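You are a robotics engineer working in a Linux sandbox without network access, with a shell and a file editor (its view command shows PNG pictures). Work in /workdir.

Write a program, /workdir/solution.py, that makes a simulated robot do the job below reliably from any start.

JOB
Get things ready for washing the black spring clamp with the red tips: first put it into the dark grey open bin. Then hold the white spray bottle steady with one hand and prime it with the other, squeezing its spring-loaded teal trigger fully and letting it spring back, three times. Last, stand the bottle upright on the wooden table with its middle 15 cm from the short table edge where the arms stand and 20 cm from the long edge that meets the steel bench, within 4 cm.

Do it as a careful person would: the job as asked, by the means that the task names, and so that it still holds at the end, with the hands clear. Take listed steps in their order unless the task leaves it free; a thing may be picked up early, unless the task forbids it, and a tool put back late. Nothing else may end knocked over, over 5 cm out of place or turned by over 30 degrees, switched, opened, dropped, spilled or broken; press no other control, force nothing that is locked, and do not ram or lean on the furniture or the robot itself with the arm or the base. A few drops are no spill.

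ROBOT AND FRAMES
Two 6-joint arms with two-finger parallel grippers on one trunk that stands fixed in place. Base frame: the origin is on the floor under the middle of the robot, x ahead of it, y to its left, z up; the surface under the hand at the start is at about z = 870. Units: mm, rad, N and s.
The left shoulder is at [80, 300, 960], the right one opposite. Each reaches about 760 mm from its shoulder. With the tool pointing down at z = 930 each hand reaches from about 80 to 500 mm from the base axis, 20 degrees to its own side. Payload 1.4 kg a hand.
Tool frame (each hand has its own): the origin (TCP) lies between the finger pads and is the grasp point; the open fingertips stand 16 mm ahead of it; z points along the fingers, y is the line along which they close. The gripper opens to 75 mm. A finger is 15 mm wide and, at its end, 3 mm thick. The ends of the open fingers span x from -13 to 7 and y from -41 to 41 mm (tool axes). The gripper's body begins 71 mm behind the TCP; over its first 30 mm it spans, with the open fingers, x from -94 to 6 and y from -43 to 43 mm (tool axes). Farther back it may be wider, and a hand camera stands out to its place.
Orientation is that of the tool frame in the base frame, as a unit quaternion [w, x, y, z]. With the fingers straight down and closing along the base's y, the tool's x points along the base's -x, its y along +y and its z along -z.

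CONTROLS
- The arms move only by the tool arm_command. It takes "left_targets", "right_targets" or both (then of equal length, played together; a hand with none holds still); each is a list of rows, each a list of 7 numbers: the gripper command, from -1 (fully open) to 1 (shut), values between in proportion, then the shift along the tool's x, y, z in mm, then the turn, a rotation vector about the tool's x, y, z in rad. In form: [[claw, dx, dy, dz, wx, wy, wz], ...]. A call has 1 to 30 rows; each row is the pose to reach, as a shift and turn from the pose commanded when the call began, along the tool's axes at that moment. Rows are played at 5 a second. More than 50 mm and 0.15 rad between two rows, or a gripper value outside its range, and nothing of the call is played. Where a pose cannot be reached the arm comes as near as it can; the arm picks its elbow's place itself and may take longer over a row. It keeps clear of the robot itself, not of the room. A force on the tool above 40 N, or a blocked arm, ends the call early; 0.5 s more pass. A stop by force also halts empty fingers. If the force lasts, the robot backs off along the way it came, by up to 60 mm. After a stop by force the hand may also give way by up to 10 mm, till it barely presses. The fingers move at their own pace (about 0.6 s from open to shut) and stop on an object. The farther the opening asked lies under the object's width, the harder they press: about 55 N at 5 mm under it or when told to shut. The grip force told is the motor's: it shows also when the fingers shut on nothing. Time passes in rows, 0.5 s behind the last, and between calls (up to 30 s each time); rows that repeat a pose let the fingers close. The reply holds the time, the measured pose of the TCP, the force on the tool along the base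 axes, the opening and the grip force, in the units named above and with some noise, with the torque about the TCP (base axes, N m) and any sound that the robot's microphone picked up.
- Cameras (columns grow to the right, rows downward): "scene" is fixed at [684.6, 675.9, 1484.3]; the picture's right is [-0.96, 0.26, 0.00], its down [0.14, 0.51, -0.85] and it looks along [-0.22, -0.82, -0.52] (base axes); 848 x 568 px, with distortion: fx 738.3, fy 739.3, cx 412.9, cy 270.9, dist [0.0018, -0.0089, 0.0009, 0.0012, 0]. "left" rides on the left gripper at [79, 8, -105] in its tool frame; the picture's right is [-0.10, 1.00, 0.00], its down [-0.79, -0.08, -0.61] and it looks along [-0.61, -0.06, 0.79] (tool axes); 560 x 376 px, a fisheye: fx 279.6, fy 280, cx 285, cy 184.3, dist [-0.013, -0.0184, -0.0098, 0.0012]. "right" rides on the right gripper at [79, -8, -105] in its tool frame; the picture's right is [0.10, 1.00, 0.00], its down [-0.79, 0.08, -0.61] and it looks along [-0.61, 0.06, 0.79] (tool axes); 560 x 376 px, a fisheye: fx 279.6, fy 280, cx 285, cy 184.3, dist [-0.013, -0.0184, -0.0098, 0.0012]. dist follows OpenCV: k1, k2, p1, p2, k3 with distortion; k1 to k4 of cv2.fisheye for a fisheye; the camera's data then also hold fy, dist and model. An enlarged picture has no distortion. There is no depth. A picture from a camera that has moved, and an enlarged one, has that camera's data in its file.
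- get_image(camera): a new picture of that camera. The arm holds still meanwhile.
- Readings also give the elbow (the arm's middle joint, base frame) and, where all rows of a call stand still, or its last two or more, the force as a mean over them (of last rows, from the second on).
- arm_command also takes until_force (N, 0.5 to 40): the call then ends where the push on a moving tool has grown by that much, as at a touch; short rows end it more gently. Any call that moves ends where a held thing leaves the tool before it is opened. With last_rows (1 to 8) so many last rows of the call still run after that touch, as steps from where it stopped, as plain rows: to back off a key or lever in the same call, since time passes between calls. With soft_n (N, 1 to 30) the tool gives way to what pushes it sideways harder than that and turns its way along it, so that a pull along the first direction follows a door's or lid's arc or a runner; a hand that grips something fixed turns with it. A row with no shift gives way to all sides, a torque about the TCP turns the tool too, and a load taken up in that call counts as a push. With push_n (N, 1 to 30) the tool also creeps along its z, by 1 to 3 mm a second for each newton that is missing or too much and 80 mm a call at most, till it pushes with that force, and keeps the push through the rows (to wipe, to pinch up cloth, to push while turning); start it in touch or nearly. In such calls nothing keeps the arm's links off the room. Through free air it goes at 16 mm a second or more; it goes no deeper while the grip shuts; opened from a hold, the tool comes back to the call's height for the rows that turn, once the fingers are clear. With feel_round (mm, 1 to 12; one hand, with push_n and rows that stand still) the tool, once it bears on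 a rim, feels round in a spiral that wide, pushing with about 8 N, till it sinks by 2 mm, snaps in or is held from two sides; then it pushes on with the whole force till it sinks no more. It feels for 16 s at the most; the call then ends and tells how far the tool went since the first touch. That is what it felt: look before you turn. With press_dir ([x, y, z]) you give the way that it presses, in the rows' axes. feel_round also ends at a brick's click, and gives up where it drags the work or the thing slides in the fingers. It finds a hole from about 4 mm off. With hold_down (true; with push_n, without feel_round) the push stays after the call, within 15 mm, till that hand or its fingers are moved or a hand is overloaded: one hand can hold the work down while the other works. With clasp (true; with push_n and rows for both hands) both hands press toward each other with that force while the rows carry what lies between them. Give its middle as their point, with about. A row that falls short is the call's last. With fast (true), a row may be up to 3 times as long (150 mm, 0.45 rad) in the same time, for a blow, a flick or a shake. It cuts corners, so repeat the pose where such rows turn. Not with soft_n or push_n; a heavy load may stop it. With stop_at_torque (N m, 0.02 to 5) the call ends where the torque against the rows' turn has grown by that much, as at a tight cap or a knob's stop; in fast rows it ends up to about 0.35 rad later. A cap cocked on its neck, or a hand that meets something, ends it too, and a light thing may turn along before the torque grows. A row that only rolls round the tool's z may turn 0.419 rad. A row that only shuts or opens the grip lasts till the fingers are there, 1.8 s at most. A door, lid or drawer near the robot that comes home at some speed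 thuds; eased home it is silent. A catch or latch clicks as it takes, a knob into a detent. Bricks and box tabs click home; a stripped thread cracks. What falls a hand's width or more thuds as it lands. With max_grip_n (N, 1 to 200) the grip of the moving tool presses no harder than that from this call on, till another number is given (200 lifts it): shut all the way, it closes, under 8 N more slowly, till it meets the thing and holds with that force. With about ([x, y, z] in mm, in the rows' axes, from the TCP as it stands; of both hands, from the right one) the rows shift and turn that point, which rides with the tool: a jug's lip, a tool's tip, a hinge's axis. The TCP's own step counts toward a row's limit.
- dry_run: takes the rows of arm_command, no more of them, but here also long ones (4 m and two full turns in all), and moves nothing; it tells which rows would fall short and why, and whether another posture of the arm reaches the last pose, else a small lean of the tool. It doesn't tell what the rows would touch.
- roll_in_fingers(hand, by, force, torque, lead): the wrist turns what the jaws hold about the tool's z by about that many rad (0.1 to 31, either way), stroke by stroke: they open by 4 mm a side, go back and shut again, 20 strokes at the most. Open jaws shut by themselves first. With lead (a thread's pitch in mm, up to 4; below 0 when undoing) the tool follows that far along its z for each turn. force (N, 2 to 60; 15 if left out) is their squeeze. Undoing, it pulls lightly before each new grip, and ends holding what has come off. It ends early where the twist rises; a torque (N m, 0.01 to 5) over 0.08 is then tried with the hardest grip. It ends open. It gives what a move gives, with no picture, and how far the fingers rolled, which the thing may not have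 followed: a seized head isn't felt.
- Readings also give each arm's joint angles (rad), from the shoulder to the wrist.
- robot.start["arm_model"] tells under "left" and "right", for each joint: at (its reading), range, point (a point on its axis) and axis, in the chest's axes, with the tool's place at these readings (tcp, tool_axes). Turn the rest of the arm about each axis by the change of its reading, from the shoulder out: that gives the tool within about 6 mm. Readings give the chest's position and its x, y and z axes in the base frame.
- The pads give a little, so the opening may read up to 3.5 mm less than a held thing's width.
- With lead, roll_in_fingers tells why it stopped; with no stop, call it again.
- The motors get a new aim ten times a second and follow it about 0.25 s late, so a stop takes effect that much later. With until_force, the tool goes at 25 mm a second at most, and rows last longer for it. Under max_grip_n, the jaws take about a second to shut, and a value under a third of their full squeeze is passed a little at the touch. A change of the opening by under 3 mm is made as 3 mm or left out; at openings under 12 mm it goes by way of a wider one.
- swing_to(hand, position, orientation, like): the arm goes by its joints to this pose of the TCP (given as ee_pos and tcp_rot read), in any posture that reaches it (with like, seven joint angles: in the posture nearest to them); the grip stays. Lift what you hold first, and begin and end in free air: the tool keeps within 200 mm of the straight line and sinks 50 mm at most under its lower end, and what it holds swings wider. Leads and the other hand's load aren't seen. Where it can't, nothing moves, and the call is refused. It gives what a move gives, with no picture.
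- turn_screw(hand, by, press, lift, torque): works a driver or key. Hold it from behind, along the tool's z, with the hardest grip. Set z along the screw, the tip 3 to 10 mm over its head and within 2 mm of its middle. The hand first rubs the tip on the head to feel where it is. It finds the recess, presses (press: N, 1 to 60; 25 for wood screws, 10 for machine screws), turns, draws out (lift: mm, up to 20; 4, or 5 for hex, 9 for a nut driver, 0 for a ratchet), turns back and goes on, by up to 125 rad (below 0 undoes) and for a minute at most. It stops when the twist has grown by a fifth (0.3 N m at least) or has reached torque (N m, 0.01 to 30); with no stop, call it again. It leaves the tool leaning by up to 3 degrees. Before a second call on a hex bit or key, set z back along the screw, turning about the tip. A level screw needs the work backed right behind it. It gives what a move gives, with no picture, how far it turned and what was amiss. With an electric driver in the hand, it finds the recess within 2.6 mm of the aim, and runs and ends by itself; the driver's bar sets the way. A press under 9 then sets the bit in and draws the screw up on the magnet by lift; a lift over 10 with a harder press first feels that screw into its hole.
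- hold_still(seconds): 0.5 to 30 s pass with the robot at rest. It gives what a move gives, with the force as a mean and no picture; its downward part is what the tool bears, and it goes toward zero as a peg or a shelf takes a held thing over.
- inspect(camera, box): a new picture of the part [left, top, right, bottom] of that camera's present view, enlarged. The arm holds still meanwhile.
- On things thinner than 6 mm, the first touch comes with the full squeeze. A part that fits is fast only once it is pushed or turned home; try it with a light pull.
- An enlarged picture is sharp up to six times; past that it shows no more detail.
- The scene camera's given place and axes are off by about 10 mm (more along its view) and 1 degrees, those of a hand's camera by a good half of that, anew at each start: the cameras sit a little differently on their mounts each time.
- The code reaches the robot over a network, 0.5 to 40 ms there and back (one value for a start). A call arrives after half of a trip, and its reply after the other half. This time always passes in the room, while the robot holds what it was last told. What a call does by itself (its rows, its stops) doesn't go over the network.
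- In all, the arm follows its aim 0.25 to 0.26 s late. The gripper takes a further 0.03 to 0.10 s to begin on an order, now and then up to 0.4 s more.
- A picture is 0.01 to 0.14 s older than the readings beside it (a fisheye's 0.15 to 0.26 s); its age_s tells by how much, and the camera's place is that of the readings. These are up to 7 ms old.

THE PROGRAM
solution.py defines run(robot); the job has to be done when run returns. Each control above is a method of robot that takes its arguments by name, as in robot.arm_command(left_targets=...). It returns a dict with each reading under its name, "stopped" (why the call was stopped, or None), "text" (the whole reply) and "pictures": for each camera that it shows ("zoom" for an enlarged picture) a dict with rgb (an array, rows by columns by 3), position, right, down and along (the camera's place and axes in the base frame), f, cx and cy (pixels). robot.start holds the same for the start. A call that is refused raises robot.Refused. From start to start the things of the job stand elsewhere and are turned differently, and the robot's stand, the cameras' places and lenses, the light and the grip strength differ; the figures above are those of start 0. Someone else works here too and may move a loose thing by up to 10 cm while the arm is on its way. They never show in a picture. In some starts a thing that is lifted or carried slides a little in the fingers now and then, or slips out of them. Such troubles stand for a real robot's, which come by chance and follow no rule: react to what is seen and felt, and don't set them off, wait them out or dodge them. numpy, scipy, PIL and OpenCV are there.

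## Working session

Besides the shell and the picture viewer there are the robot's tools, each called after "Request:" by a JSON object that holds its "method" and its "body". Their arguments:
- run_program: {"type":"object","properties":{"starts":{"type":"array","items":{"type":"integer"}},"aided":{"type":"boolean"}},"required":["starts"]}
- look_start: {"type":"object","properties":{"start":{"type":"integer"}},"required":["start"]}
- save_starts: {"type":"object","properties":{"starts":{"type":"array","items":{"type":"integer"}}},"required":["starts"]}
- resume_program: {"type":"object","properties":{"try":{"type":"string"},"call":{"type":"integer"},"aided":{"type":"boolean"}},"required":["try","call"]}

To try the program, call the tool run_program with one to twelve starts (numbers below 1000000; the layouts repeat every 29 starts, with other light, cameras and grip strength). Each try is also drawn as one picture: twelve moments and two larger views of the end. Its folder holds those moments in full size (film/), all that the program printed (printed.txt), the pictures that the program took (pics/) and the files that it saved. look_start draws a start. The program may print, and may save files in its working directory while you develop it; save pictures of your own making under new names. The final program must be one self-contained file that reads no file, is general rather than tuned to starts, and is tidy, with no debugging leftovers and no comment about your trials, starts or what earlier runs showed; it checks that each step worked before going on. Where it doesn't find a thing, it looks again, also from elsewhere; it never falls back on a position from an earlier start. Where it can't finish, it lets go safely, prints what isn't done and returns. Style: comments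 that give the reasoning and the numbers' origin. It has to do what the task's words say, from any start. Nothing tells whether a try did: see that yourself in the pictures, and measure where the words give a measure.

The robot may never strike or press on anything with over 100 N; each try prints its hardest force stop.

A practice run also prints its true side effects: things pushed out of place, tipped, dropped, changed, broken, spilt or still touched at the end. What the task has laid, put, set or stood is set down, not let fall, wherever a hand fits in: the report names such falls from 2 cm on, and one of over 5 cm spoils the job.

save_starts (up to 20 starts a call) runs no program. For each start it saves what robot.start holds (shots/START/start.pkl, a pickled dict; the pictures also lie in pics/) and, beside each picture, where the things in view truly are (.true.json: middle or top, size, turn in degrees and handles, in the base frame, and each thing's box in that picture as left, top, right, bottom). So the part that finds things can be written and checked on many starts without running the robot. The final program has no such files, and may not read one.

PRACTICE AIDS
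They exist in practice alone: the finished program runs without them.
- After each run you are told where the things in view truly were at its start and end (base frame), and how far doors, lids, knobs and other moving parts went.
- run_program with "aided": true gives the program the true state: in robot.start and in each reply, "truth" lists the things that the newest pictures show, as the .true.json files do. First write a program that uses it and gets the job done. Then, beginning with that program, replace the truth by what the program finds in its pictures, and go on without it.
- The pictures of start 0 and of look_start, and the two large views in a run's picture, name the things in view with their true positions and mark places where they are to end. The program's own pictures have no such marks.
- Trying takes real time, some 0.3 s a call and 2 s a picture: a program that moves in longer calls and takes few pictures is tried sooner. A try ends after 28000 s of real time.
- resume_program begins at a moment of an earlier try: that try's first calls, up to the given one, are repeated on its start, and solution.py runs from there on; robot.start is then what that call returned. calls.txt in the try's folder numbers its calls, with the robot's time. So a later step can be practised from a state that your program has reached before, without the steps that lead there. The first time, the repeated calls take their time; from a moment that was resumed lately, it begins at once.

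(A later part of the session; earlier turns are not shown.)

```bash
cd /workdir; cat dev/src/00_head.py dev/src/40_arm.py dev/src/42_hand.py dev/src/50_sight.py; cat dev/x_debug.py dev/lg.sh
```

```text
from collections import namedtuple
from functools import cached_property, lru_cache, partial

import cv2
import numpy as np
from scipy.ndimage import distance_transform_edt
from scipy.spatial import ConvexHull
from scipy.spatial.transform import Rotation

UP = np.array([0.0, 0.0, 1.0])
TABLE_Z = 870.0  # the job gives the height of the work surface


class Failed(Exception):
    """A step has not worked."""



# ---------------------------------------------------------------- moving an arm
# From the readings: friction stops a joint this far short of its command, the arm's own weight leaves the
# shoulder a little low, and a load bends each joint like a spring of this stiffness (N mm per rad).
JOINT_LAG = np.radians([0.25, 0.75, 0.35, 0.4, 0.35, 0.35])
JOINT_SAG = np.radians([0.0, 0.15, 0.0, 0.0, 0.0, 0.0])
STIFFNESS = 1000 * np.array([80.0, 80.0, 85.0, 12.5, 12.0, 20.0])
MOST_ROWS = 30


class Arm:
    """One arm, in terms of its own readings. Rows are relative to the commanded pose, which no reply
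    tells, so that is tracked here, as joint angles (aim)."""

    def __init__(self, robot, side):
        self.robot, self.side, self.kin = robot, side, Kinematics(robot.start, side)
        self.claw = -1.0
        self.weight = 0.0  # N, of what hangs in the jaws
        self.note(robot.start)
        self.aim = self.q.copy()
        self.doubt = 0.5  # the share of a joint's next miss that is put down to an error in aim

    def note(self, reply):
        w, x, y, z = reply[self.side + "_tcp_rot"]
        self.read = pose(Rotation.from_quat([x, y, z, w]).as_matrix(), reply[self.side + "_ee_pos"])
        self.q = self.kin.solve(self.read)[0]  # steadier than the joints' own readings
        self.width = reply[self.side + "_width"]

    def send(self, aims, **options):
        """Play joint commands, one per row. Gives the last reply."""
        for first in range(0, len(aims), MOST_ROWS):
            part = aims[first:first + MOST_ROWS]
            steps = inverse(self.kin.forward(self.aim)) @ self.kin.forward(part)
            rows = np.c_[np.full(len(part), self.claw), steps[:, :3, 3], rotvec(steps[:, :3, :3])]
            try:
                reply = self.robot.arm_command(**{self.side + "_targets": rows.tolist()}, **options)
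            except self.robot.Refused as refusal:
                raise Failed(f"a move was refused: {refusal}")
            self.note(reply)
            self.aim = part[-1].copy()
            if reply["stopped"] or "out of reach" in reply["text"]:
                # The robot has taken its command back to about where the tool is.
                self.aim, self.doubt = self.q.copy(), 0.8
            if reply["stopped"]:
                raise Failed(reply["stopped"])
        return reply

    def sag(self, q, weight):
        """Batch: how far the joints give under a weight at the fingers."""
        heights = self.kin.forward(q[..., None, :] + 1e-3 * np.eye(7, 6))[..., 2, 3]
        levers = (heights[..., :6] - heights[..., 6:]) / 1e-3
        return JOINT_SAG - np.asarray(weight)[..., None] * levers / STIFFNESS

    def aims_for(self, wanted, weight):
        """The commands that take the joints from where they are through the wanted angles, leading each by
        its lag and its sag."""
        wanted = np.vstack([self.q, wanted])
        aims = wanted - self.sag(wanted, weight)
        leads = [np.clip(self.aim - aims[0], -JOINT_LAG, JOINT_LAG)]
        for change in np.diff(wanted, axis=0):
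            leads.append(np.clip(leads[-1] + 8 * change, -JOINT_LAG, JOINT_LAG))
        aims += leads
        # What else lies between command and joint fades out on the way. A joint that has no way to go
        # keeps its command, and so stays where it is.
        fading = 1 - np.linspace(0, 1, len(wanted))[:, None] * (np.ptp(wanted, axis=0) > 1e-4)
        return (aims + (self.aim - aims[0]) * fading)[1:]

    def follow(self, path, pace, free=True):
        """Go along a dense joint path at up to pace mm a row, easing in and out. free: it ends in free air."""
        path = np.vstack([self.q, path])
        poses = self.kin.forward(path)
        moves = inverse(poses[:-1]) @ poses[1:]
        # 300 mm a radian keeps the turn per row under the limit of 0.15 rad at any pace used here. It goes for
        # the joints too: near full stretch they turn far for a short way.
        turns = np.c_[np.linalg.norm(rotvec(moves[:, :3, :3]), axis=1), abs(np.diff(path, axis=0))]
        lengths = np.maximum(np.linalg.norm(moves[:, :3, 3], axis=1), 300 * turns.max(1))
        along = np.r_[0, np.cumsum(lengths + 1e-6)]
        time = np.linspace(0, 1, int(1.4 * along[-1] / pace) + 4)[1:]
        at = along[-1] * (0.2 * time + 0.8 * ease(time))
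        aims = self.aims_for(np.column_stack([np.interp(at, along, joint) for joint in path.T]), self.weight)
        self.send(np.vstack([aims, aims[-1], aims[-1]]))
        if free:
            if gap(self.read, poses[-1])[0] > 15:  # more than friction accounts for: it may still be on its way
                self.send(np.tile(self.aim, (6, 1)))
            self.aim += self.doubt * (self.q - path[-1]) * (np.ptp(path, axis=0) > 1e-4)
            self.doubt = max(0.25, 0.6 * self.doubt)

    def nudge(self, target, tolerance):
        """One correction toward a pose close by, with as few joints as will do, since each joint
        that moves adds its own stick-slip. False if none is needed."""
        def miss(q):
            moves = inverse(target) @ self.kin.forward(q)
            # 100 mm a radian: about what a turn does to the ends of the hand.
            return np.concatenate([moves[..., :3, 3], 100 * rotvec(moves[..., :3, :3])], -1)

        error = miss(self.q)
        if np.linalg.norm(error) < tolerance:
            return False
        J = (miss(self.q + 1e-3 * np.eye(6)) - error).T / 1e-3
        best = None
        for joints in np.indices([2] * 6).reshape(6, -1).T:
            A = J * joints
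            step = -np.linalg.solve(A.T @ A + 15 ** 2 * np.eye(6), A.T @ error)
            # Stick-slip leaves a joint about 0.15 degrees from where it was sent.
            cost = np.sum((error + A @ step) ** 2) + np.sum((A * np.radians(0.15)) ** 2)
            if best is None or cost < best[0]:
                best = cost, step
        step = best[1]
        if not np.any(abs(step) > 1e-4):
            return False
        self.follow([self.q + step], pace=8)
        return True

    def grip(self, opening, force=None):
        """Set the opening (mm); with a force (N), the jaws stop on what they meet and hold with it."""
        self.claw = 1 - 2 * opening / FULL_OPENING
        # Under a force limit the jaws take about a second.
        return self.send(np.tile(self.aim, (7 if force else 3, 1)), max_grip_n=force or 200)


class Hand(Arm):
    """An arm and its camera, in terms of where the fingers truly are. That differs from the readings by
    some millimetres and degrees, which are measured with each picture. Most of it comes from the arm's big
    joints, so it is kept as a shift of the wrist and a turn about it, in the turntable's axes."""

    def __init__(self, robot, side):
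        super().__init__(robot, side)
        picture = robot.start["pictures"][side]
        told = inverse(self.read) @ camera_pose(picture)
        mount, found = true_mount(picture, told)
        self.mount = mount if found > 0.6 else told
        self.error = np.zeros(6)
        self.load = None  # the shape that it carries through the air, and that shape's pose in the tool frame

    def seen_at(self, T):
        """Take note of the tool's true pose."""
        error = apply(T, WRIST_IN_TOOL) - apply(self.read, WRIST_IN_TOOL), rotvec(T[:3, :3] @ self.read[:3, :3].T)
        self.error = np.ravel(error @ turn(2, self.q[0]))

    def corrected(self, T, sign=1):
        """Batch: true tool poses from read ones, or with sign -1 the other way."""
        wrist = apply(T, WRIST_IN_TOOL)
        axes = turn(2, np.arctan2(wrist[..., 1] - self.kin.root[1], wrist[..., 0] - self.kin.root[0]))
        R = axes @ from_rotvec(sign * self.error[3:]) @ np.swapaxes(axes, -1, -2) @ T[..., :3, :3]
        return pose(R, wrist + axes @ (sign * self.error[:3]) - R @ WRIST_IN_TOOL)

    @property
    def T(self):
        return self.corrected(self.read)

    def poses(self, q):
        return self.corrected(self.kin.forward(q))

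    def solve(self, T):
        return self.kin.solve(self.corrected(T, -1))

    def joints(self, T):
        q, room = self.solve(T)
        if np.min(room) < 0:
            raise Failed(f"the {self.side} arm cannot reach that far")
        return q

    def raised(self, q, height):
        """Batch: the joints with the tool lifted by the shoulder alone. That is always within reach and
        leaves the other joints at rest, so it is the most exact move that this arm has."""
        lever = np.linalg.norm(self.kin.forward(q)[..., :2, 3] - self.kin.root[:2], axis=-1) - SHOULDER_AHEAD
        return q - np.asarray(height / lever)[..., None] * np.eye(6)[1]

    def above(self, T, height):
        return self.poses(self.raised(self.joints(T), height))

    def swing(self, q, pace=20.0):
        """Go straight in joint space."""
        self.follow(np.linspace(self.q, q, 20)[1:], pace)

    def glide(self, T, pace=12.0):
        """Go in a straight line."""
        self.follow(self.joints(blend(self.T, T, np.linspace(0, 1, 20)[1:])), pace)

    def lower(self, T):
        """From above a pose, line up the other joints while still in free air, then come down by the shoulder.
        Gives how far above the pose the hand has stayed."""
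        q = self.joints(T)
        self.settle(self.poses(np.r_[q[0], self.q[1], q[2:]]))
        self.follow(np.linspace(self.q, np.r_[self.q[0], q[1], self.q[2:]], 20)[1:], 8, free=False)
        for _ in range(2):
            high = self.T[2, 3] - T[2, 3]
            # The shoulder already bears against its friction, so it follows any further step. That friction does
            # not leave it over 14 mm high, though: then the hand has come down on something.
            if 2.5 < high < 14:
                self.send(self.raised(self.aim, -high * np.array([0.5, 1, 1, 1])))
        return self.T[2, 3] - T[2, 3]

    def hop(self, way, weight, height):
        """Lift a heavy thing by so many mm, carry it and set it down; way gives the hand's poses for shares from
        0 to 1. The command has to run some 8 cm above the hand for that, and a call that ends so is taken for a
        blocked arm. So it is all one call: 7 rows to take the weight, 14 on the way, 8 to give it back, 1 at rest."""
        rows = np.arange(MOST_ROWS + 1)
        borne = ease(rows / 7) - ease((rows - 21) / 8)
        path = self.joints(way(ease((rows - 7) / 14)))
        self.send(self.aims_for(self.raised(path, height * borne)[1:], weight * borne))

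    def settle(self, T, tolerance=3.0):
        """Take out what the joints' friction has left of the way to a pose."""
        for _ in range(3):
            if not self.nudge(self.corrected(T, -1), tolerance):
                break

    def parts(self, margin, with_camera=True):
        """The hand and its load as (shape, pose in the tool frame)."""
        shape = hand_shape(round(self.width), margin, with_camera)
        return [(shape, np.eye(4))] + ([self.load] if self.load else [])


# ---------------------------------------------------------------- looking

class Sight:
    """Keeps the world and the hands' errors up to date from pictures."""

    def __init__(self, robot, hands):
        self.robot, self.hands, self.world, self.wood = robot, hands, World(), {}
        self.known = set()  # the things that showed when they were last looked for
        self.world.put("scene", Body(camera_pose(robot.start["pictures"]["scene"])), spread(10, 1))

    def snap(self, camera, carrier, mount):
        view = View(self.robot.get_image(camera=camera)["pictures"][camera], carrier, mount, self.wood.get(camera))
        self.wood[camera] = view.wood
        return view

    def take(self, hand=None):
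        """A new view from a hand or else from the scene camera."""
        world, name = self.world, hand.side if hand else "scene"
        if hand and name in world:
            # The readings' error changes with the posture, by some 3 mm and a degree over a short way.
            distance, angle = gap(world[name], hand.T)
            way = min(distance + 200 * angle, 700)
            world.bodies[name].T = hand.T
            world.loosen(name, spread(2 + 0.015 * way, 0.5 + 0.004 * way))
        elif hand:
            world.put(name, Body(hand.T), spread(8, 3))
        world.screens = []
        for other in self.hands:
            if other is hand:
                world.screens += [(shape, world.bodies[name], T) for shape, T in hand.parts(2, with_camera=False)]
            else:
                world.screens += [(shape, Body(other.T), T) for shape, T in other.parts(6 if hand else 12)]
                world.screens += [(shape, Body(T), np.eye(4)) for shape, T in zip(LINKS, other.kin.links(other.q))]
        return self.snap(name, world.bodies[name], hand.mount if hand else np.eye(4))

    def find(self, view, name):
        """Look for a thing: within 13 cm of its last place if it had one, as others move things by up to 10.
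        If it does not show, it is still reckoned with where it was."""
        world, (shape, key, period) = self.world, THINGS[name]
        before, last = world.snapshot(), [world[name]] if name in world else []
        world.forget(name)
        # More of the outline has to be there for a block, as any dark patch is a little like one, and for a far jump.
        enough = 0.75 if shape is BLOCK else 0.5
        areas = [(np.repeat(T[:2, 3], 2) + [-180, 180, -180, 180], enough) for T in last] + [(WORK_AREA, 0.75 if last else enough)]
        for area, share in areas:
            # It takes more of its outline to give up a known place than to make a first guess.
            if world.adopt(view, name, shape, last + world.search(view, shape, key, period, area), share, 60 if last else 20):
                return True
        world.restore(before)
        return False

    def look(self, hand=None, target=None, aligned=False):
        """Take a picture and fit the camera and the things to it. Gives the view and the things that it shows
        where they are now held to be. aligned: the hand has seen the target from close by already."""
        world, view = self.world, self.take(hand)
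        if aligned and len(world.contour(view, target)[0]) < 25:
            return view, set()  # something near blocks the view, so this picture could only mislead
        for name in world.things():
            # Anything may have been nudged. The target is to go by this picture more than by earlier ones.
            mm, degrees = (5, 4) if name == target else (0.5, 0.3)
            world.loosen(name, spread((mm, mm, 0), (0, 0, degrees)))
        before, trusted = world.snapshot(), world.things()
        while True:
            if hand:
                world.align(view, trusted, hand.side)
            world.fit(view, trusted, (12, 9, 6, 4, 3, 3))
            shown = {name: world.support(view, name) for name in trusted}
            shown = {name: share for name, (share, count) in shown.items() if count >= 25}
            worst = min(shown, key=shown.get, default=None)
            if worst is None or shown[worst] > (0.6 if worst == target else 0.4):
                break
            # It has been moved or is too near to be matched. It must not pull the camera along, by its own
            # outline or by where it cuts those of others.
            trusted.remove(worst)
            world.restore(before)
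            if hand and target not in (None, worst):
                body = world.bodies[worst]
                world.screens.append((blind(body.shape.corners, 6), body, np.eye(4)))
        # A hand on its way to a target sees too little of the other things to find them. It leaves them to the
        # scene camera.
        held = [other.load[0] for other in self.hands if other.load]
        missing = [name for name, (shape, _, _) in THINGS.items() if name not in shown and shape not in held
                   and (name == target or name not in trusted and not (hand and target))]
        astray = set(world.things()) - set(trusted) - set(missing)
        shown = set(shown) | {name for name in missing if self.find(view, name)}
        self.known = (self.known - set(missing)) | shown
        if hand and shown:
            hand.seen_at(view.carrier.T)
        if astray:
            self.look()
        return view, shown

    def look_at_load(self, hand):
        """Fit the pose of what a hand carries. It may have slid in the fingers, and closing jaws turn it by up to
        20 degrees, which is more than one fit can follow. Gives the share of its outline that was found."""
        (shape, held), fingers, best = hand.load, Body(hand.T), 0.45
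        view = self.snap(hand.side, fingers, hand.mount)
        for angle in (0, -0.17, 0.17, -0.35, 0.35):
            world = World()
            world.screens = [(hand_shape(round(hand.width), 1, False), fingers, np.eye(4))]
            world.put("hand", fingers, spread(0.1, 0.05))
            world.put("load", Body(fingers.T @ pose(from_rotvec(angle * held[:3, 2]), (0, 0, 0)) @ held, shape), spread(4, 5))
            world.fit(view, ["load"], (20, 16, 12, 9, 6, 4, 3, 3))
            share, count = world.support(view, "load")
            if share > best + 0.05 and count >= 25:
                best, hand.load = share, (shape, inverse(fingers.T) @ world["load"])
        return best

# ---- dev-only logging
import pickle,traceback,time as _time
from PIL import Image as _Im
_log=open('log.txt','w');_n=[0];_last=[None]
def L(*a): _log.write(' '.join(map(str,a))+'\n');_log.flush()
def _f(T): return '[%.0f %.0f %.0f|%s]'%(*T[:3,3],' '.join('%.0f'%v for v in np.degrees(Rotation.from_matrix(T[:3,:3]).as_euler('ZYX'))))
def _d(A,B): return '%s %s'%((B[:3,3]-A[:3,3]).round(1),np.degrees(rotvec(B[:3,:3]@A[:3,:3].T)).round(1))
def _overlay(W,view,tag):
    sc=1.5 if view.rgb.shape[1]<700 else 1
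    im=cv2.resize(view.picture['rgb'],None,fx=sc,fy=sc,interpolation=cv2.INTER_CUBIC).copy()
    for n in W.things():
        X,N,C=W.contour(view,n)
        if not len(X): continue
        o,h,px=view.edges(X,N,C,4);uv=view.project(X)[0]
        for p,g in zip(uv,(h>0)&(abs(o)<np.maximum(1.5*px,2))): cv2.circle(im,tuple(((p+.5)*sc*8-4).astype(int)),7,(0,255,0) if g else (255,0,255),-1,cv2.LINE_AA,3)
    if sc>1: im=im[::-1,::-1].copy()
    _n[0]+=1;cv2.putText(im,'%d %s'%(_n[0],tag),(5,22),0,.8,(255,255,0),2);_Im.fromarray(im).save('ov%02d.jpg'%_n[0],quality=85);return _n[0]
def _wrap(cls,name,after=None,before=None):
    f=getattr(cls,name)
    def g(self,*a,**k):
        b=before(self,*a,**k) if before else None
        r=f(self,*a,**k)
        if after: after(self,r,b,*a,**k)
        return r
    setattr(cls,name,g)
_fit=World.fit
def _fit2(self,view,*a,**k): _last[0]=(self,view);return _fit(self,view,*a,**k)
World.fit=_fit2
def _look(s,r,b,hand=None,target=None,aligned=False):
    v,sh=r;W=s.world;n=_overlay(W,v,hand.side if hand else 'scene')
    L(' look',n,hand.side if hand else 'scene',target,' '.join('%s%s %.0f/%d'%(k[:2],'' if k in sh else '?',100*x[0],x[1]) for k in W.things() for x in [W.support(v,k)] if x[1]),('err '+_d(hand.read,hand.T)) if hand else '',_f(W[target]) if target in W else '')
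    for k in W.things():
        if k not in b or gap(b[k],W[k])[0]>8: L('   NEW',k,_f(W[k]))
_wrap(Sight,'look',_look,lambda s,*a,**k:{n:s.world[n] for n in s.world.things()})
_wrap(Sight,'look_at_load',lambda s,r,b,h:L(' load',_overlay(*_last[0],'load'),r if not isinstance(r,float) else round(r,2),_d(h.T@b,h.T@h.load[1]),'w',h.width,_f(h.T@h.load[1])),lambda s,h:h.load[1])
_wrap(Arm,'follow',lambda s,r,b,path,*a,**k:L('  ',s.side[0],'#%d'%_calls[0],'move %.0f'%gap(b,s.read)[0],_f(s.T),'miss',_d(s.kin.forward(np.array(path[-1])),s.read),'F',np.round(_reply[0][s.side+'_force']),'w',s.width),lambda s,*a,**k:s.read)
_wrap(Arm,'grip',lambda s,r,b,*a,**k:L('  ',s.side[0],'#%d'%_calls[0],'grip',np.round(a),'w',s.width,'gf',_reply[0][s.side+'_grip_force'],'shift',_d(b,s.read),'R',_reply[0]['right_ee_pos']),lambda s,*a,**k:s.read)
_wrap(Planner,'pinch_or_drag',lambda s,r,b,*a:L(' pinch %.0f'%r[0],_f(r[1]),r[3][:2],np.degrees(r[3][2][:3]).round()) if r.end is None else L(' drag %.0f+%.0f'%(r[0],r.drawback),_f(r[1]),_f(r.end),'along %.0f askew %.0f len %.0f drawn %.0f'%(r[3][0],np.degrees(r[3][1]),r[3][2],r[3][3][0])))
_wrap(Planner,'release',lambda s,r,b,h,*a:L(' release %.0f fall %.0f'%(r[0],apply(r[1]@h.load[1],CLAMP.middle)[2]-TABLE_Z-11.5),_f(r[1]),r[3][:3].round(),np.degrees(r[3][3:]).round()))
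_wrap(Planner,'head_grip',lambda s,r,b,*a:L(' head %.0f'%r[0],_f(r[1]),r[3].round(2)))
_wrap(Planner,'squeeze',lambda s,r,b,*a:L(' squeeze %.0f'%r[0],_f(r[1]),r[3].round(2)))
_wrap(Planner,'priming_spot',lambda s,r,b,*a:L(' spot %.0f'%r[0],_f(r[1]),round(r.choice)) if r else L(' spot here'))
_wrap(Planner,'last_spot',lambda s,r,b,*a:L(' last %.0f'%r[0],_f(r[1]),round(r.choice)))
_wrap(Hand,'hop',lambda s,r,b,T,*a:L('   r #%d hop %.0f'%(_calls[0],gap(b,s.T)[0]),_f(s.T),'w',s.width),lambda s,*a:s.T)
_jl=open('joints.txt','w')
def _jlog(s,r,b,path,*a,**k):
    P=np.vstack([b,path]);d=P[-1]-P[int(len(P)*.8)];print_=_jl.write
    _jl.write(' '.join('%.3f'%v for v in np.r_[s.side=='left',s.weight,s.T[2,3],np.degrees(np.r_[P[-1]-P[0],d,s.q-P[-1],s.aim-s.q,P[-1]])])+'\n');_jl.flush()
_wrap(Arm,'follow',_jlog,lambda s,*a,**k:s.q)
_tc=table_corner
def table_corner(w,v):
    r=_tc(w,v);L(' corner',_f(r[0]),round(r[1],2));return r
_rb=red_in_bin
def red_in_bin(w,v):
    r=_rb(w,v);L(' red',r);return r
_print=print
def print(*a): L('>>>',*a);_print(*a)
for _m in [m for m in vars(Job) if m[0]!='_' and m not in('travel','look_at','see','clear_of_all','close_in','look_from','check_bottle','check_clamp','park','set_back','reach_for_bottle','leave_bottle','take_bottle','check_unmoved','seek','bring_down') and callable(vars(Job)[m])]:
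    _wrap(Job,_m,None,lambda s,*a,_m=_m,**k:L(_m.upper()))
_calls=[0];_reply=[None]
class _Robot:
    def __init__(s,r): s._r=r
    def __getattr__(s,n):
        f=getattr(s._r,n)
        if not callable(f) or n=='Refused': return f
        def g(**k):
            r=f(**k);_calls[0]+=1
            if 'left_force' in r: _reply[0]=r
            if r.get('stopped'): L('   STOPPED',r['stopped'])
            for line in r.get('text','').splitlines():
                if 'sound' in line or 'heard' in line or 'short' in line: L('   TEXT',line[:200],{k:v for k,v in r.items() if 'click' in str(v) and k!='text'})
            for t in r.get('truth') or []:
                if t['name'] in('spring clamp','spray bottle'): L('     truth',t['name'],[v for k,v in t.items() if k in('centre','yaw','tilt')])
            return r
        return g
_run=run
def run(robot):
    try: _run(_Robot(robot))
    except Exception: L(traceback.format_exc()[-900:]);print('EXC',traceback.format_exc()[-200:])
    L('cpu %.0f'%_time.process_time())
#!/bin/bash
# compact log: truth lines only when they change
awk '/truth/{k=$2 $3; if(last[k]==$0) next; last[k]=$0} /^LEAVE_BOTTLE/{next} {print}' runs/$1/log.txt | sed 's/ R \[[^]]*\]//; s/  */ /g' | cut -c1-${2:-170}
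```

```bash
cd /workdir; cat dev/src/55_plan.py dev/src/45_room.py
```

```text
# ---------------------------------------------------------------- planning
# Costs are in millimetres of clearance. Poses are good to 2 or 3 mm after a close look, so less than
# 7 mm of clearance or of reach counts heavily, and a plan that costs over FEASIBLE is not used. One that
# costs over EASY is not used where a better one can be brought about.
FEASIBLE, EASY = 45.0, 28.0
# Where a hand is to go and how far open. choice holds the search's own values, for planning again;
# drawback is a further cost that does not make a plan unsafe; end is where a drag ends.
Plan = namedtuple("Plan", "cost pose opening choice drawback end", defaults=[None, None, None, 0.0, None])


def tight(room, wanted=20.0):
    return 0.4 * short_of(room, wanted) + 3 * short_of(room, 7) + 10 * short_of(room, 3)


# Where the clamp can be pinched as it lies: place along it, its width there, the opening to come with, and
# a cost that grows with the distance from its weight, which is at the waist.
CLAMP_SITES = (-12, 54, 75, 3), (1, 49, 75, 0), (14, 45, 73, 2.5), (26, 41, 69, 5)
PINCH_RANGES = (-0.8, 0.8), (-0.14, 0.14), (0.5, 1.7), (-6, 6)  # skew, tilt, dip (rad) and offset aside
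TIP_HEIGHT = 2.5  # of the lower fingertip over the table; the clamp is 16.5 high
HEAD_GRIP_HEIGHT = 254.0  # the middle of the bottle's head
STAND_OFF = 60.0  # the fingers are clear of the bottle from this far back
GOAL = np.array([150.0, 200.0, 0.0])  # from the table's short edge and from its bench edge


class Planner:
    """Chooses poses and ways that the arms can reach and that keep clear of everything known."""

    def __init__(self, world, hands):
        self.world, self.hands, self.hand_room = world, hands, HandRoom()
        self.corner = None  # the table's pose, once it is measured
        self.tried = []  # the pinches used so far, as (site, way): if another is needed, it is to be a new one
        self.drags_left = 10
        self.wall_margin = 4.0  # for the error in how the clamp sits in the jaws

    def solids(self, without):
        """What stands on the table, but for the named things, as (shape, pose)."""
        things = [(self.world.bodies[name].shape, self.world[name]) for name in self.world.things() if name not in without]
        return things + ([] if self.corner is None else [(CLUTTER, self.corner)])

    def obstacles(self, without):
        """Points on all things and hands but the named ones."""
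        clouds = [apply(T, shape.cloud) for shape, T in self.solids(without)]
        clouds += [apply(hand.T @ T, shape.cloud) for hand in self.hands if hand.side not in without for shape, T in hand.parts(0)]
        return np.vstack(clouds + [np.zeros((1, 3))])

    def room(self, T, width, points):
        """Batch: the hand's clearance from the points, and that of its body and camera from the table."""
        return np.minimum(self.hand_room(T, width, points), apply(T, np.vstack(PALM + CAMERA))[..., 2].min(-1) - TABLE_Z)

    def load_room(self, shape, T, without=()):
        """Batch: clearance of a carried shape from the other things."""
        points = apply(T, shape.cloud[::len(shape.cloud) // 150])
        return np.min([other.distance(place, points, FAR).min(-1) for other, place in self.solids(without)], axis=0)

    def clearance(self, hand, q, points):
        """Batch: the least clearance of a hand, its load and its wrist with the arm at joints q."""
        T, wrist = hand.poses(q), hand.kin.links(q)[2]
        rooms = [self.room(T, hand.width, points), T[:, 2, 3] - TABLE_Z]
        if hand.load:
            shape, held = hand.load
            rooms += [self.load_room(shape, T @ held), apply(T @ held, np.vstack(shape.corners))[..., 2].min(-1) - TABLE_Z]
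        # The wrist and the pitch joint's housing, as balls.
        for centre in (wrist[:, :3, 3], apply(wrist, -WRIST_LINK * UP)):
            rooms.append(np.linalg.norm(centre[:, None] - points[::5], axis=2).min(1) - 45)
        return np.min(rooms, axis=0)

    def clear_of_all(self, hand, T, wanted, up=0):
        """T, drawn in till it is within reach, and raised by up or till the hand has the wanted clearance."""
        inward = (hand.kin.root - T[:3, 3]) * [1, 1, 0]
        q, reach = hand.solve(pose(T[:3, :3], T[:3, 3] + np.outer(np.linspace(0, 0.2, 40), inward)))
        q = hand.raised(q[np.argmax(np.minimum(reach, 5))], np.arange(up, 300, 10))
        return hand.poses(q[np.argmax(np.minimum(self.clearance(hand, q, self.obstacles([hand.side])), wanted))])

    def route(self, hand, q):
        """A joint path to q through free air: straight if there is room, else over as high an arch as it takes."""
        points, best = self.obstacles([hand.side]), (np.inf, None)
        for up, down in ((0, 0), (0, 50), (50, 0), (60, 60), (120, 120), (200, 200), (300, 300)):
            vias = hand.q, hand.raised(hand.q, up), hand.raised(q, down), q
            path = np.vstack([np.linspace(a, b, 25) for a, b in zip(vias, vias[1:])])
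            room = self.clearance(hand, path, points)
            # On the way, 25 mm covers the arm's lag and its unknown error. Near the ends it has what it has.
            along = np.r_[0, np.cumsum(np.linalg.norm(np.diff(hand.poses(path)[:, :3, 3], axis=0), axis=1))]
            wanted = np.minimum(25, np.minimum(room[0] + 0.15 * along, room[-1] + 0.15 * (along[-1] - along)) - 3)
            lack = np.max(wanted - room)
            if np.all(path[:, 1] > hand.kin.low[1]) and lack < best[0] - 1:
                best = lack, path
            if best[0] <= 0:
                break
        if best[0] > 10 or room[-1] < 0:
            raise Failed(f"there is no free way for the {hand.side} hand")
        return best[1]

    @staticmethod
    def pinch_pose(clamp, site, way, skew, tilt, dip, aside):
        """Batch: the hand at one of the clamp's sites, pointing toward one end of it or the other."""
        along, _, opening, _ = CLAMP_SITES[site]
        R = turn(2, skew + way * np.pi / 2) @ turn(0, tilt) @ turn(1, np.pi / 2 + dip)
        place = np.stack([aside, along + 0 * aside, 0 * aside], -1) - R @ [-2, 0, 7]  # that point of the pads meets it
        place[..., 2] = TIP_HEIGHT - (R[..., 2, :] @ box((4, -3), (-opening / 2 - 3, opening / 2 + 3), [14.5]).T).min(-1)
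        return clamp @ pose(R, place)

    def pinch_cost(self, hand, points, clamp, site, way, skew, tilt, dip, aside):
        """Batch: the cost of such a pinch among the obstacles' points."""
        _, _, opening, price = CLAMP_SITES[site]
        T = self.pinch_pose(clamp, site, way, skew, tilt, dip, aside)
        q, reach = hand.solve(T)
        # Skewed jaws turn the clamp as they close. Tilted ones leave one fingertip higher on its side.
        turned = short_of(CLAMP_TAPER, abs(skew))
        total = (price + tight(reach, 15) + 3 * abs(skew) + 25 * turned + 0.3 * abs(aside)
                 + 1.2 * short_of(3, (opening - 13) * abs(tilt)))
        ok = total < 2 * FEASIBLE
        total[~ok] += 100
        if ok.any():
            above = hand.poses(hand.raised(q[ok], 25))
            total[ok] += tight(np.minimum(self.room(T[ok], opening, points), self.room(above, opening, points)))
            total[ok] += 2 * short_of(self.hand_room((inverse(clamp) @ T)[ok], opening, CLAMP_WEDGE.cloud), 7)
        return total

    def pinch_at(self, hand, site, way, earlier=None):
        """The best pinch of the clamp by one site and way."""
        clamp, points = self.world["clamp"], self.obstacles([hand.side, "clamp"])
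        choice, least = minimise(partial(self.pinch_cost, hand, points, clamp, site, way), PINCH_RANGES, 1000, earlier)
        return Plan(least, self.pinch_pose(clamp, site, way, *choice), CLAMP_SITES[site][2], (site, way, choice))

    def pinch(self, hand):
        """How to take the clamp so that it can also be laid low into the bin."""
        def with_release(plan):
            site, way, (skew, *_) = plan.choice
            along, width, *_ = CLAMP_SITES[site]
            turned = turn(2, skew - np.clip(skew, -CLAMP_TAPER, CLAMP_TAPER))
            release = self.release_of(hand, inverse(plan.pose) @ self.world["clamp"] @ pose(turned, (0, along, 0)) @ shift(y=-along), width)
            return plan.cost + short_of(25, plan.cost) + release.cost + release.drawback + 6 * self.tried.count((site, way))

        plans = sorted((self.pinch_at(hand, site, way) for site in range(len(CLAMP_SITES)) for way in (-1, 1)),
                       key=lambda plan: plan.cost)
        return min((plan for plan in plans[:4] if plan.cost < FEASIBLE), key=with_release, default=plans[0])

    def dragged(self, along, askew, length):
        """Batch: the clamp's pose when a point on its axis has been drawn so far over the table, at an angle to
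        that axis. It swings in behind the point like a cart, the more slowly the nearer that is to its middle."""
        left = 2 * np.arctan(np.tan(askew / 2) * np.exp(-length * along / (along ** 2 + CLAMP.radius ** 2)))
        R = turn(2, askew - left)
        return self.world["clamp"] @ pose(R, along[:, None] * ([0, 1, 0] - R[..., 1]) + length[:, None] * turn(2, askew)[..., 1])

    def drag_by(self, hand, along, askew, length, earlier=None):
        """How to press shut fingertips on that point and draw it as far along that way as the hand has room."""
        clamp, points = self.world["clamp"], self.obstacles([hand.side, "clamp"])
        ahead = clamp[:3, :3] @ turn(2, askew)[:, 1]
        # They slip by up to a quarter of the way, so they begin behind the axis. 19 mm up, their corners touch.
        start = apply(clamp, [0, along, 19]) - 5 * ahead
        bearing = np.arctan2(*(start - hand.kin.root)[1::-1])

        def poses(stage, drawn, heading, dip, roll, veering, dipping):
            R = aimed(bearing + heading + stage * drawn * veering, dip + stage * drawn * dipping, roll)
            return pose(R, start + np.multiply.outer(stage * drawn, ahead) - R @ [3, 0, 16])

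        def drawback(drawn):
            return 25 * (1 - drawn / length)

        def cost(drawn, *angles):
            stages = [poses(stage, drawn, *angles) for stage in (0, 0.25, 0.5, 0.75, 1)]
            # The fingertips hold only when the hand lies on its side. Their narrow edges slide.
            total = (tight(np.min([hand.solve(T)[1] for T in stages], axis=0), 12) + drawback(drawn)
                     + 300 * np.hypot(*angles[3:]) + 5 * short_of(abs(angles[2]), 1.5) + 100 * short_of(abs(angles[2]), 1.08))
            ok = total < 2 * FEASIBLE
            total[~ok] += 300
            if ok.any():
                total[ok] += tight(np.min([self.room(T[ok], 0, points) for T in stages], axis=0) + 2)
            return total

        # On the way the hand may veer and dip, by so many rad a millimetre.
        searches = [((20, length), (-0.7, 0.7), (0.25, 1.2), rolls, (-0.006, 0.006), (-0.002, 0.007))
                    for rolls in ((-1.9, -0.95), (0.95, 1.9)) if earlier is None or earlier[3] * rolls[0] > 0]
        choice, least = min((minimise(cost, ranges, 5000, earlier) for ranges in searches), key=lambda found: found[1])
        return Plan(least - drawback(choice[0]), poses(0, *choice), 0.0, (along, askew, length, choice), drawback(choice[0]), poses(1, *choice))

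    def drag(self, hand):
        """How to draw a clamp that cannot be pinched as it lies toward a place where it can."""
        points = self.obstacles([hand.side, "clamp"])

        def cost(site, way, along, askew, length, *pinch):
            total = self.pinch_cost(hand, points, self.dragged(along, askew, length), site, way, *pinch) + 0.08 * length
            total += 3 * short_of(along * np.cos(askew), -20)  # a cart that is pushed swings out by chance
            ok = total < 3 * FEASIBLE
            total[~ok] += 100
            if ok.any():  # to brush a neighbour does no harm, to shove it does
                stages = [self.dragged(along[ok], askew[ok], share * length[ok]) for share in np.linspace(0.2, 1, 5)]
                total[ok] += 2 * np.sum([short_of(self.load_room(CLAMP, T, ["clamp"]), 4) for T in stages], axis=0)
            return total

        # The best point to draw it by may be one that the hand cannot get at. Then each part of it has its turn.
        plans = [Plan(np.inf)]
        for alongs in ((-45, 42), (34, 42), (-45, 10)):
            for sector in np.linspace((-4, -3), (3, 4), 8) * np.pi / 4:
                ranges = alongs, sector, (25, 150), (-0.5, 0.5), PINCH_RANGES[1], (0.62, 1.2), PINCH_RANGES[3]
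                goal, price = min((minimise(partial(cost, *grasp), ranges, 4000) for grasp in ((3, -1), (1, -1), (1, 1))),
                                  key=lambda found: found[1])
                if price < 2 * FEASIBLE:
                    plan = self.drag_by(hand, *goal[:3])
                    plans.append(plan._replace(drawback=plan.drawback + price))
            if min(plan.cost + plan.drawback for plan in plans) < 2 * EASY:
                break
        return min(plans, key=lambda plan: plan.cost + plan.drawback + 100 * (plan.cost > FEASIBLE))

    def pinch_or_drag(self, hand, earlier=None):
        """A pinch, unless it is hard and a drag makes for an easier one. An earlier plan is kept if the clamp
        is still there and the plan still about as good."""
        if earlier:
            again = self.pinch_at(hand, *earlier.choice) if earlier.end is None else self.drag_by(hand, *earlier.choice)
            if again.cost < min(earlier.cost + 10, FEASIBLE) and gap(again.pose, earlier.pose)[0] < 25:
                return again
        pinch = self.pinch(hand)
        hardness = pinch.cost + 3 * len(self.tried)
        if hardness < EASY or not self.drags_left:
            return pinch
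        drag = self.drag(hand)
        return drag if drag.cost < FEASIBLE and (drag.drawback < hardness - 5 or pinch.cost > FEASIBLE) else pinch

    def release_of(self, hand, held, width, earlier=None):
        """How to lay a clamp that is so held into the bin. The arm is too short to point straight down into a
        far bin, so the hand leans over the rim and gets as low as that allows."""
        bin_, points = self.world["bin"], self.obstacles([hand.side, "clamp"])
        corners, middle = apply(held, np.vstack(CLAMP.corners)), apply(held, CLAMP.middle)
        bearing = np.arctan2(*(bin_[:3, 3] - hand.kin.root)[1::-1])
        floor, opening = TABLE_Z + BIN_WALL, min(width + 12, FULL_OPENING)

        def poses(x, y, height, heading, dip, roll):
            R = aimed(bearing + heading, dip, roll)
            place = apply(bin_, np.stack([x, y, 0 * x], -1)) - R @ middle
            place[..., 2] = floor + height - (R[..., 2, :] @ corners.T).min(-1)
            return pose(R, place)

        def drawback(T, height):
            """The job wants falls under 2 cm and allows none over 5. The lowest point counts, and the middle."""
            fall = apply(T, middle)[..., 2] - floor - CLAMP.middle[2]
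            return 0.2 * (fall + height) + 0.2 * short_of(17, fall) + 0.2 * short_of(17, height) + 0.6 * short_of(42, fall)

        def cost(x, y, height, *turns):
            T = poses(x, y, height, *turns)
            q, reach = hand.solve(T)
            stages = [T] + [hand.poses(hand.raised(q, up)) for up in (30, 60)]
            walls = np.full(len(T), FAR)
            for stage in stages:
                inside = apply(inverse(bin_) @ stage, corners)
                gaps = (np.array(BIN_HALF) - BIN_WALL - abs(inside[..., :2])).min(-1)
                walls = np.minimum(walls, (gaps + short_of(BIN_HEIGHT, inside[..., 2])).min(-1))
            total = tight(reach, 10) + tight(walls - self.wall_margin, 12) + drawback(T, height)
            ok = total < 4 * FEASIBLE
            total[~ok] += 300
            if ok.any():
                total[ok] += tight(np.min([self.room(stage[ok], opening, points) for stage in stages], axis=0), 12)
            return total

        ranges = (-25, 25), (-25, 25), (2, 60), (-1.2, 1.2), (0.2, 1.7), (-1.0, 1.0)
        choice, least = minimise(cost, ranges, 5000, earlier)
        T = poses(*choice)
        return Plan(least - drawback(T, choice[2]), T, opening, choice, drawback(T, choice[2]))

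    def release(self, hand, earlier=None):
        return self.release_of(hand, hand.load[1], hand.width, earlier and earlier.choice)

    def head_grip(self, hand, earlier=None):
        """How to take the bottle. The jaws take its head from the nozzle's side and from a little above. So it
        hangs upright by its own weight, and the trigger below stays free."""
        bottle, points = self.world["bottle"], self.obstacles([hand.side, "bottle"])
        own = apply(bottle, BOTTLE.cloud[BOTTLE.cloud[:, 2] > 100])
        to_goal = self.spot(*GOAL[:2], np.pi) @ inverse(bottle)  # the same grip is to reach that far

        def poses(skew, dip, forward):
            place = np.stack([forward, 0 * forward, HEAD_GRIP_HEIGHT + 0 * forward], -1)
            return bottle @ pose(aimed(np.pi + skew, dip), place) @ shift(5, 0, -5)

        def cost(skew, dip, forward):
            T = poses(skew, dip, forward)
            return (tight(hand.solve(T)[1], 25) + tight(hand.solve(to_goal @ T)[1], 15)
                    + tight(self.room(T, FULL_OPENING, points), 30) + tight(self.hand_room(T, FULL_OPENING, own), 9)
                    + 20 * abs(skew) + 15 * abs(dip - 0.5) + 0.4 * forward)

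        choice, least = minimise(cost, ((-0.5, 0.5), (-0.3, 1.2), (0, 25)), 500, earlier and earlier.choice)
        return Plan(least, poses(*choice), FULL_OPENING, choice)

    @staticmethod
    def squeeze_pose(dip):
        """Batch: the priming hand in the bottle's frame. It comes from the side and slightly from below, under
        the other hand, with its jaws round the back of the collar and the trigger's lower end."""
        return pose(aimed(np.pi / 2, dip), [(TRIGGER_FRONT - COLLAR_RADIUS) / 2, -6, 198])

    def squeeze(self, hand, earlier=None):
        """How to get at the trigger while the other hand holds the head."""
        bottle = self.world["bottle"]
        points = np.vstack([self.obstacles([hand.side, "bottle"]), apply(bottle, BOTTLE.cloud[BOTTLE.cloud[:, 2] > 226])])

        def cost(dip):
            T = bottle @ self.squeeze_pose(dip)
            return tight(hand.solve(T)[1]) + tight(self.room(T, FULL_OPENING, points), 12) + 5 * abs(dip + 0.2)

        choice, least = minimise(cost, [(-0.45, 0)], 30, earlier and earlier.choice)
        return Plan(least, bottle @ self.squeeze_pose(*choice), FULL_OPENING, choice)

    def on_way(self, spot, bulge, share):
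        """Batch: the bottle's pose at a share of its way to a spot. The way bulges to the left by so many mm."""
        start, share = self.world["bottle"], np.asarray(share, float)
        step, turning = spot[..., :3, 3] - start[:3, 3], wrap(yaw_of(spot) - yaw_of(start))
        left = np.cross(UP, step) / (np.linalg.norm(step, axis=-1, keepdims=True) + 1)
        place = start[:3, 3] + share[..., None] * step + (4 * share * (1 - share) * bulge)[..., None] * left
        return pose(turn(2, yaw_of(start) + share * turning), place)

    def spot(self, x, y, yaw):
        """Batch: a pose on the table, measured from its corner."""
        return self.corner @ pose(turn(2, yaw), np.stack([x, y, 0 * x], -1))

    def carry_cost(self, holder, spots, bulge):
        """Batch: the cost of carrying the held bottle to spots. It may pass close by a thing, but should stand free."""
        way = [self.on_way(spots, bulge, share) for share in np.linspace(1, 0, 6, endpoint=False)]
        rooms = [self.load_room(BOTTLE, T, ["bottle"]) for T in way]
        reach = np.min([holder.solve(T @ inverse(self.world["bottle"]) @ holder.T)[1] for T in way], axis=0)
        foot = np.min([apply(inverse(self.corner) @ T, BOTTLE.corners[0][:24])[..., :2].min((1, 2)) for T in way], axis=0)
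        return (tight(reach, 15) + tight(rooms[0], 25) + 0.5 * tight(np.min(rooms, axis=0), 25) + tight(foot - 15, 25)
                + 0.03 * abs(bulge))

    def priming_spot(self, holder, squeezer):
        """Where to stand the held bottle so that both hands reach it. None if it will do as it stands."""
        here, points = inverse(self.corner) @ self.world["bottle"], self.obstacles(["left", "right", "bottle"])

        def cost(x, y, yaw, bulge):
            spots = self.spot(x, y, yaw)
            to_goal, from_here = (np.hypot(x - place[0], y - place[1]) for place in (GOAL, here[:, 3]))
            # Well off its last place, since standing it there is a later step, but no farther than need be.
            total = self.carry_cost(holder, spots, bulge) + short_of(to_goal, 75) + 0.01 * (to_goal + from_here) + 2 * abs(yaw - np.pi)
            for back in (0, -STAND_OFF):
                T = spots @ self.squeeze_pose(-0.25) @ shift(z=back)
                total += tight(squeezer.solve(T)[1], 35) / 2 + tight(self.room(T, FULL_OPENING, points), 30) / 2
            return total

        (*spot, bulge), least = minimise(cost, ((50, 300), (50, 420), (np.pi - 0.6, np.pi + 1.2), (-80, 80)), 1000)
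        if cost(*np.c_[[*here[:2, 3], yaw_of(here) % (2 * np.pi), 0]])[0] > min(least + 8, FEASIBLE):
            return Plan(least, self.spot(*spot), choice=bulge)
        return None

    def last_spot(self, holder):
        """Where to stand the held bottle in the end: at the goal, or as near to it as other things leave room."""
        def spots(off, bearing, yaw):
            return self.spot(GOAL[0] + off * np.cos(bearing), GOAL[1] + off * np.sin(bearing), yaw)

        def cost(off, bearing, yaw, bulge):
            return self.carry_cost(holder, spots(off, bearing, yaw), bulge) + 0.3 * off + 0.03 * off ** 2 + 5 * abs(yaw - np.pi)

        (*spot, bulge), least = minimise(cost, ((0, 28), (-4, 4), (np.pi - 1.2, np.pi + 1.2), (-80, 80)), 1000)
        return Plan(least - 0.03 * spot[0] ** 2, spots(*spot), choice=bulge)

    def viewpoint(self, hand, place):
        """A pose in free air from which the hand's camera looks down on a place as steeply as it can."""
        points, bearing = self.obstacles([hand.side]), np.arctan2(*(place - hand.kin.root)[1::-1])

        def poses(x, y, z, heading, dip, roll):
            return pose(aimed(bearing + heading, dip, roll), place + np.stack([x, y, z], -1) @ turn(2, bearing).T)

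        def cost(*values):
            T = poses(*values)
            camera = T @ hand.mount
            x, y, z = apply(inverse(camera), place).T
            eye = camera[:, :3, 3] - place
            # The fingers hide the lower half of the picture, so the place is to show in the upper one.
            outside = short_of(0.55, abs(np.arctan2(x, z))) + short_of(0.1, abs(np.arctan2(y, z) + 0.25))
            return (tight(hand.solve(T)[1]) + 2 * tight(self.room(T, hand.width, points), 40) + 200 * outside
                    + 40 * np.linalg.norm(eye[:, :2], axis=1) / eye[:, 2] + 0.1 * abs(eye[:, 2] - 250) + 4 * abs(values[5]))

        return poses(*minimise(cost, ((-250, 120), (-120, 120), (130, 330), (-0.7, 0.7), (0.3, 1.6), (-1.6, 1.6)), 3000)[0])


# ---------------------------------------------------------------- keeping clear
FAR = 40.0  # clearances are not told apart beyond this


class Field:
    """Signed distance to a union of convex parts, up to FAR, looked up in a 2 mm grid."""

    def __init__(self, parts):
        corners = np.vstack(parts)
        self.origin = corners.min(0) - FAR - 2
        axes = [np.arange(a, b + FAR + 4, 2.0) for a, b in zip(self.origin, corners.max(0))]
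        solid = np.zeros([len(axis) for axis in axes], bool)
        for part in parts:
            ranges = [np.flatnonzero((axis > a - 1) & (axis < b + 1)) for axis, a, b in zip(axes, part.min(0), part.max(0))]
            cells = np.stack(np.meshgrid(*[axis[r] for axis, r in zip(axes, ranges)], indexing="ij"), -1)
            planes = np.unique(ConvexHull(part).equations.round(5), axis=0)
            solid[np.ix_(*ranges)] |= np.max(cells @ planes[:, :3].T + planes[:, 3], -1) < 0.8
        distance = distance_transform_edt(~solid) - distance_transform_edt(solid)
        self.grid = np.minimum(2 * distance, FAR).astype(np.float32)

    def __call__(self, x, y, z):
        cells = [np.clip((v - o) * 0.5 + 0.5, 0, n - 1).astype(np.intp)
                 for v, o, n in zip((x, y, z), self.origin.tolist(), self.grid.shape)]
        return self.grid[tuple(cells)]


class HandRoom:
    """Distance from a hand to points."""

    def __init__(self):
        self.finger, self.body = Field(finger_parts(0, (0, 3, 6, 9))[3:]), Field(PALM + CAMERA)

    def __call__(self, T, width, points):
        """Batch in T (n, 4, 4): the least distance from the hand at that opening to the points."""
        out = np.full(len(T), FAR)
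        for i in range(0, len(T), 200):
            part = T[i:i + 200]
            # Nothing of the hand is farther than 150 mm from this point of it.
            middles = apply(part, np.array([0.0, 0.0, -90.0]))
            near = np.all((points > middles.min(0) - 150 - FAR) & (points < middles.max(0) + 150 + FAR), axis=1)
            if near.any():
                back = inverse(part).astype(np.float32)
                x, y, z = np.moveaxis(back[:, :3, :3] @ points[near].T.astype(np.float32) + back[:, :3, 3:], 1, 0)
                out[i:i + 200] = np.minimum(self.finger(x, abs(y) - float(width) / 2, z), self.body(x, y, z)).min(1)
        return out


def minimise(cost, ranges, tries=1500, earlier=None):
    """Random search that closes in on its best finds. cost takes one array per (low, high) range. It stays near
    an earlier answer unless another is clearly better. Gives the best values and their cost."""
    random = np.random.default_rng(0)
    low, high = np.array(ranges, float).T

    def total(x):
        return cost(*x.T) + (0 if earlier is None else 15 * np.linalg.norm((x - earlier) / (high - low), axis=1))

    x = random.uniform(low, high, (tries, len(low)))
    if earlier is not None:
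        x[0] = earlier
    c = total(x)
    for shrink in np.linspace(1, 0, 4 + len(low)):
        best = np.argsort(c)[:int(8 + 32 * shrink)]
        # Steps along the difference of two good finds follow a narrow valley, as random ones do not.
        a, b, d = x[random.choice(best, (3, 200))]
        noise = random.normal(0, 0.005 + 0.1 * shrink ** 2, a.shape) * (high - low)
        new = np.clip(a + random.uniform(0, 1, (200, 1)) * (b - d) + random.uniform(0, 1, (200, 1)) * noise, low, high)
        x, c = np.vstack([x[best], new]), np.r_[c[best], total(new)]
    return x[c.argmin()], cost(*x[[c.argmin()]].T)[0]


def short_of(value, wanted):
    return np.maximum(wanted - value, 0)
```

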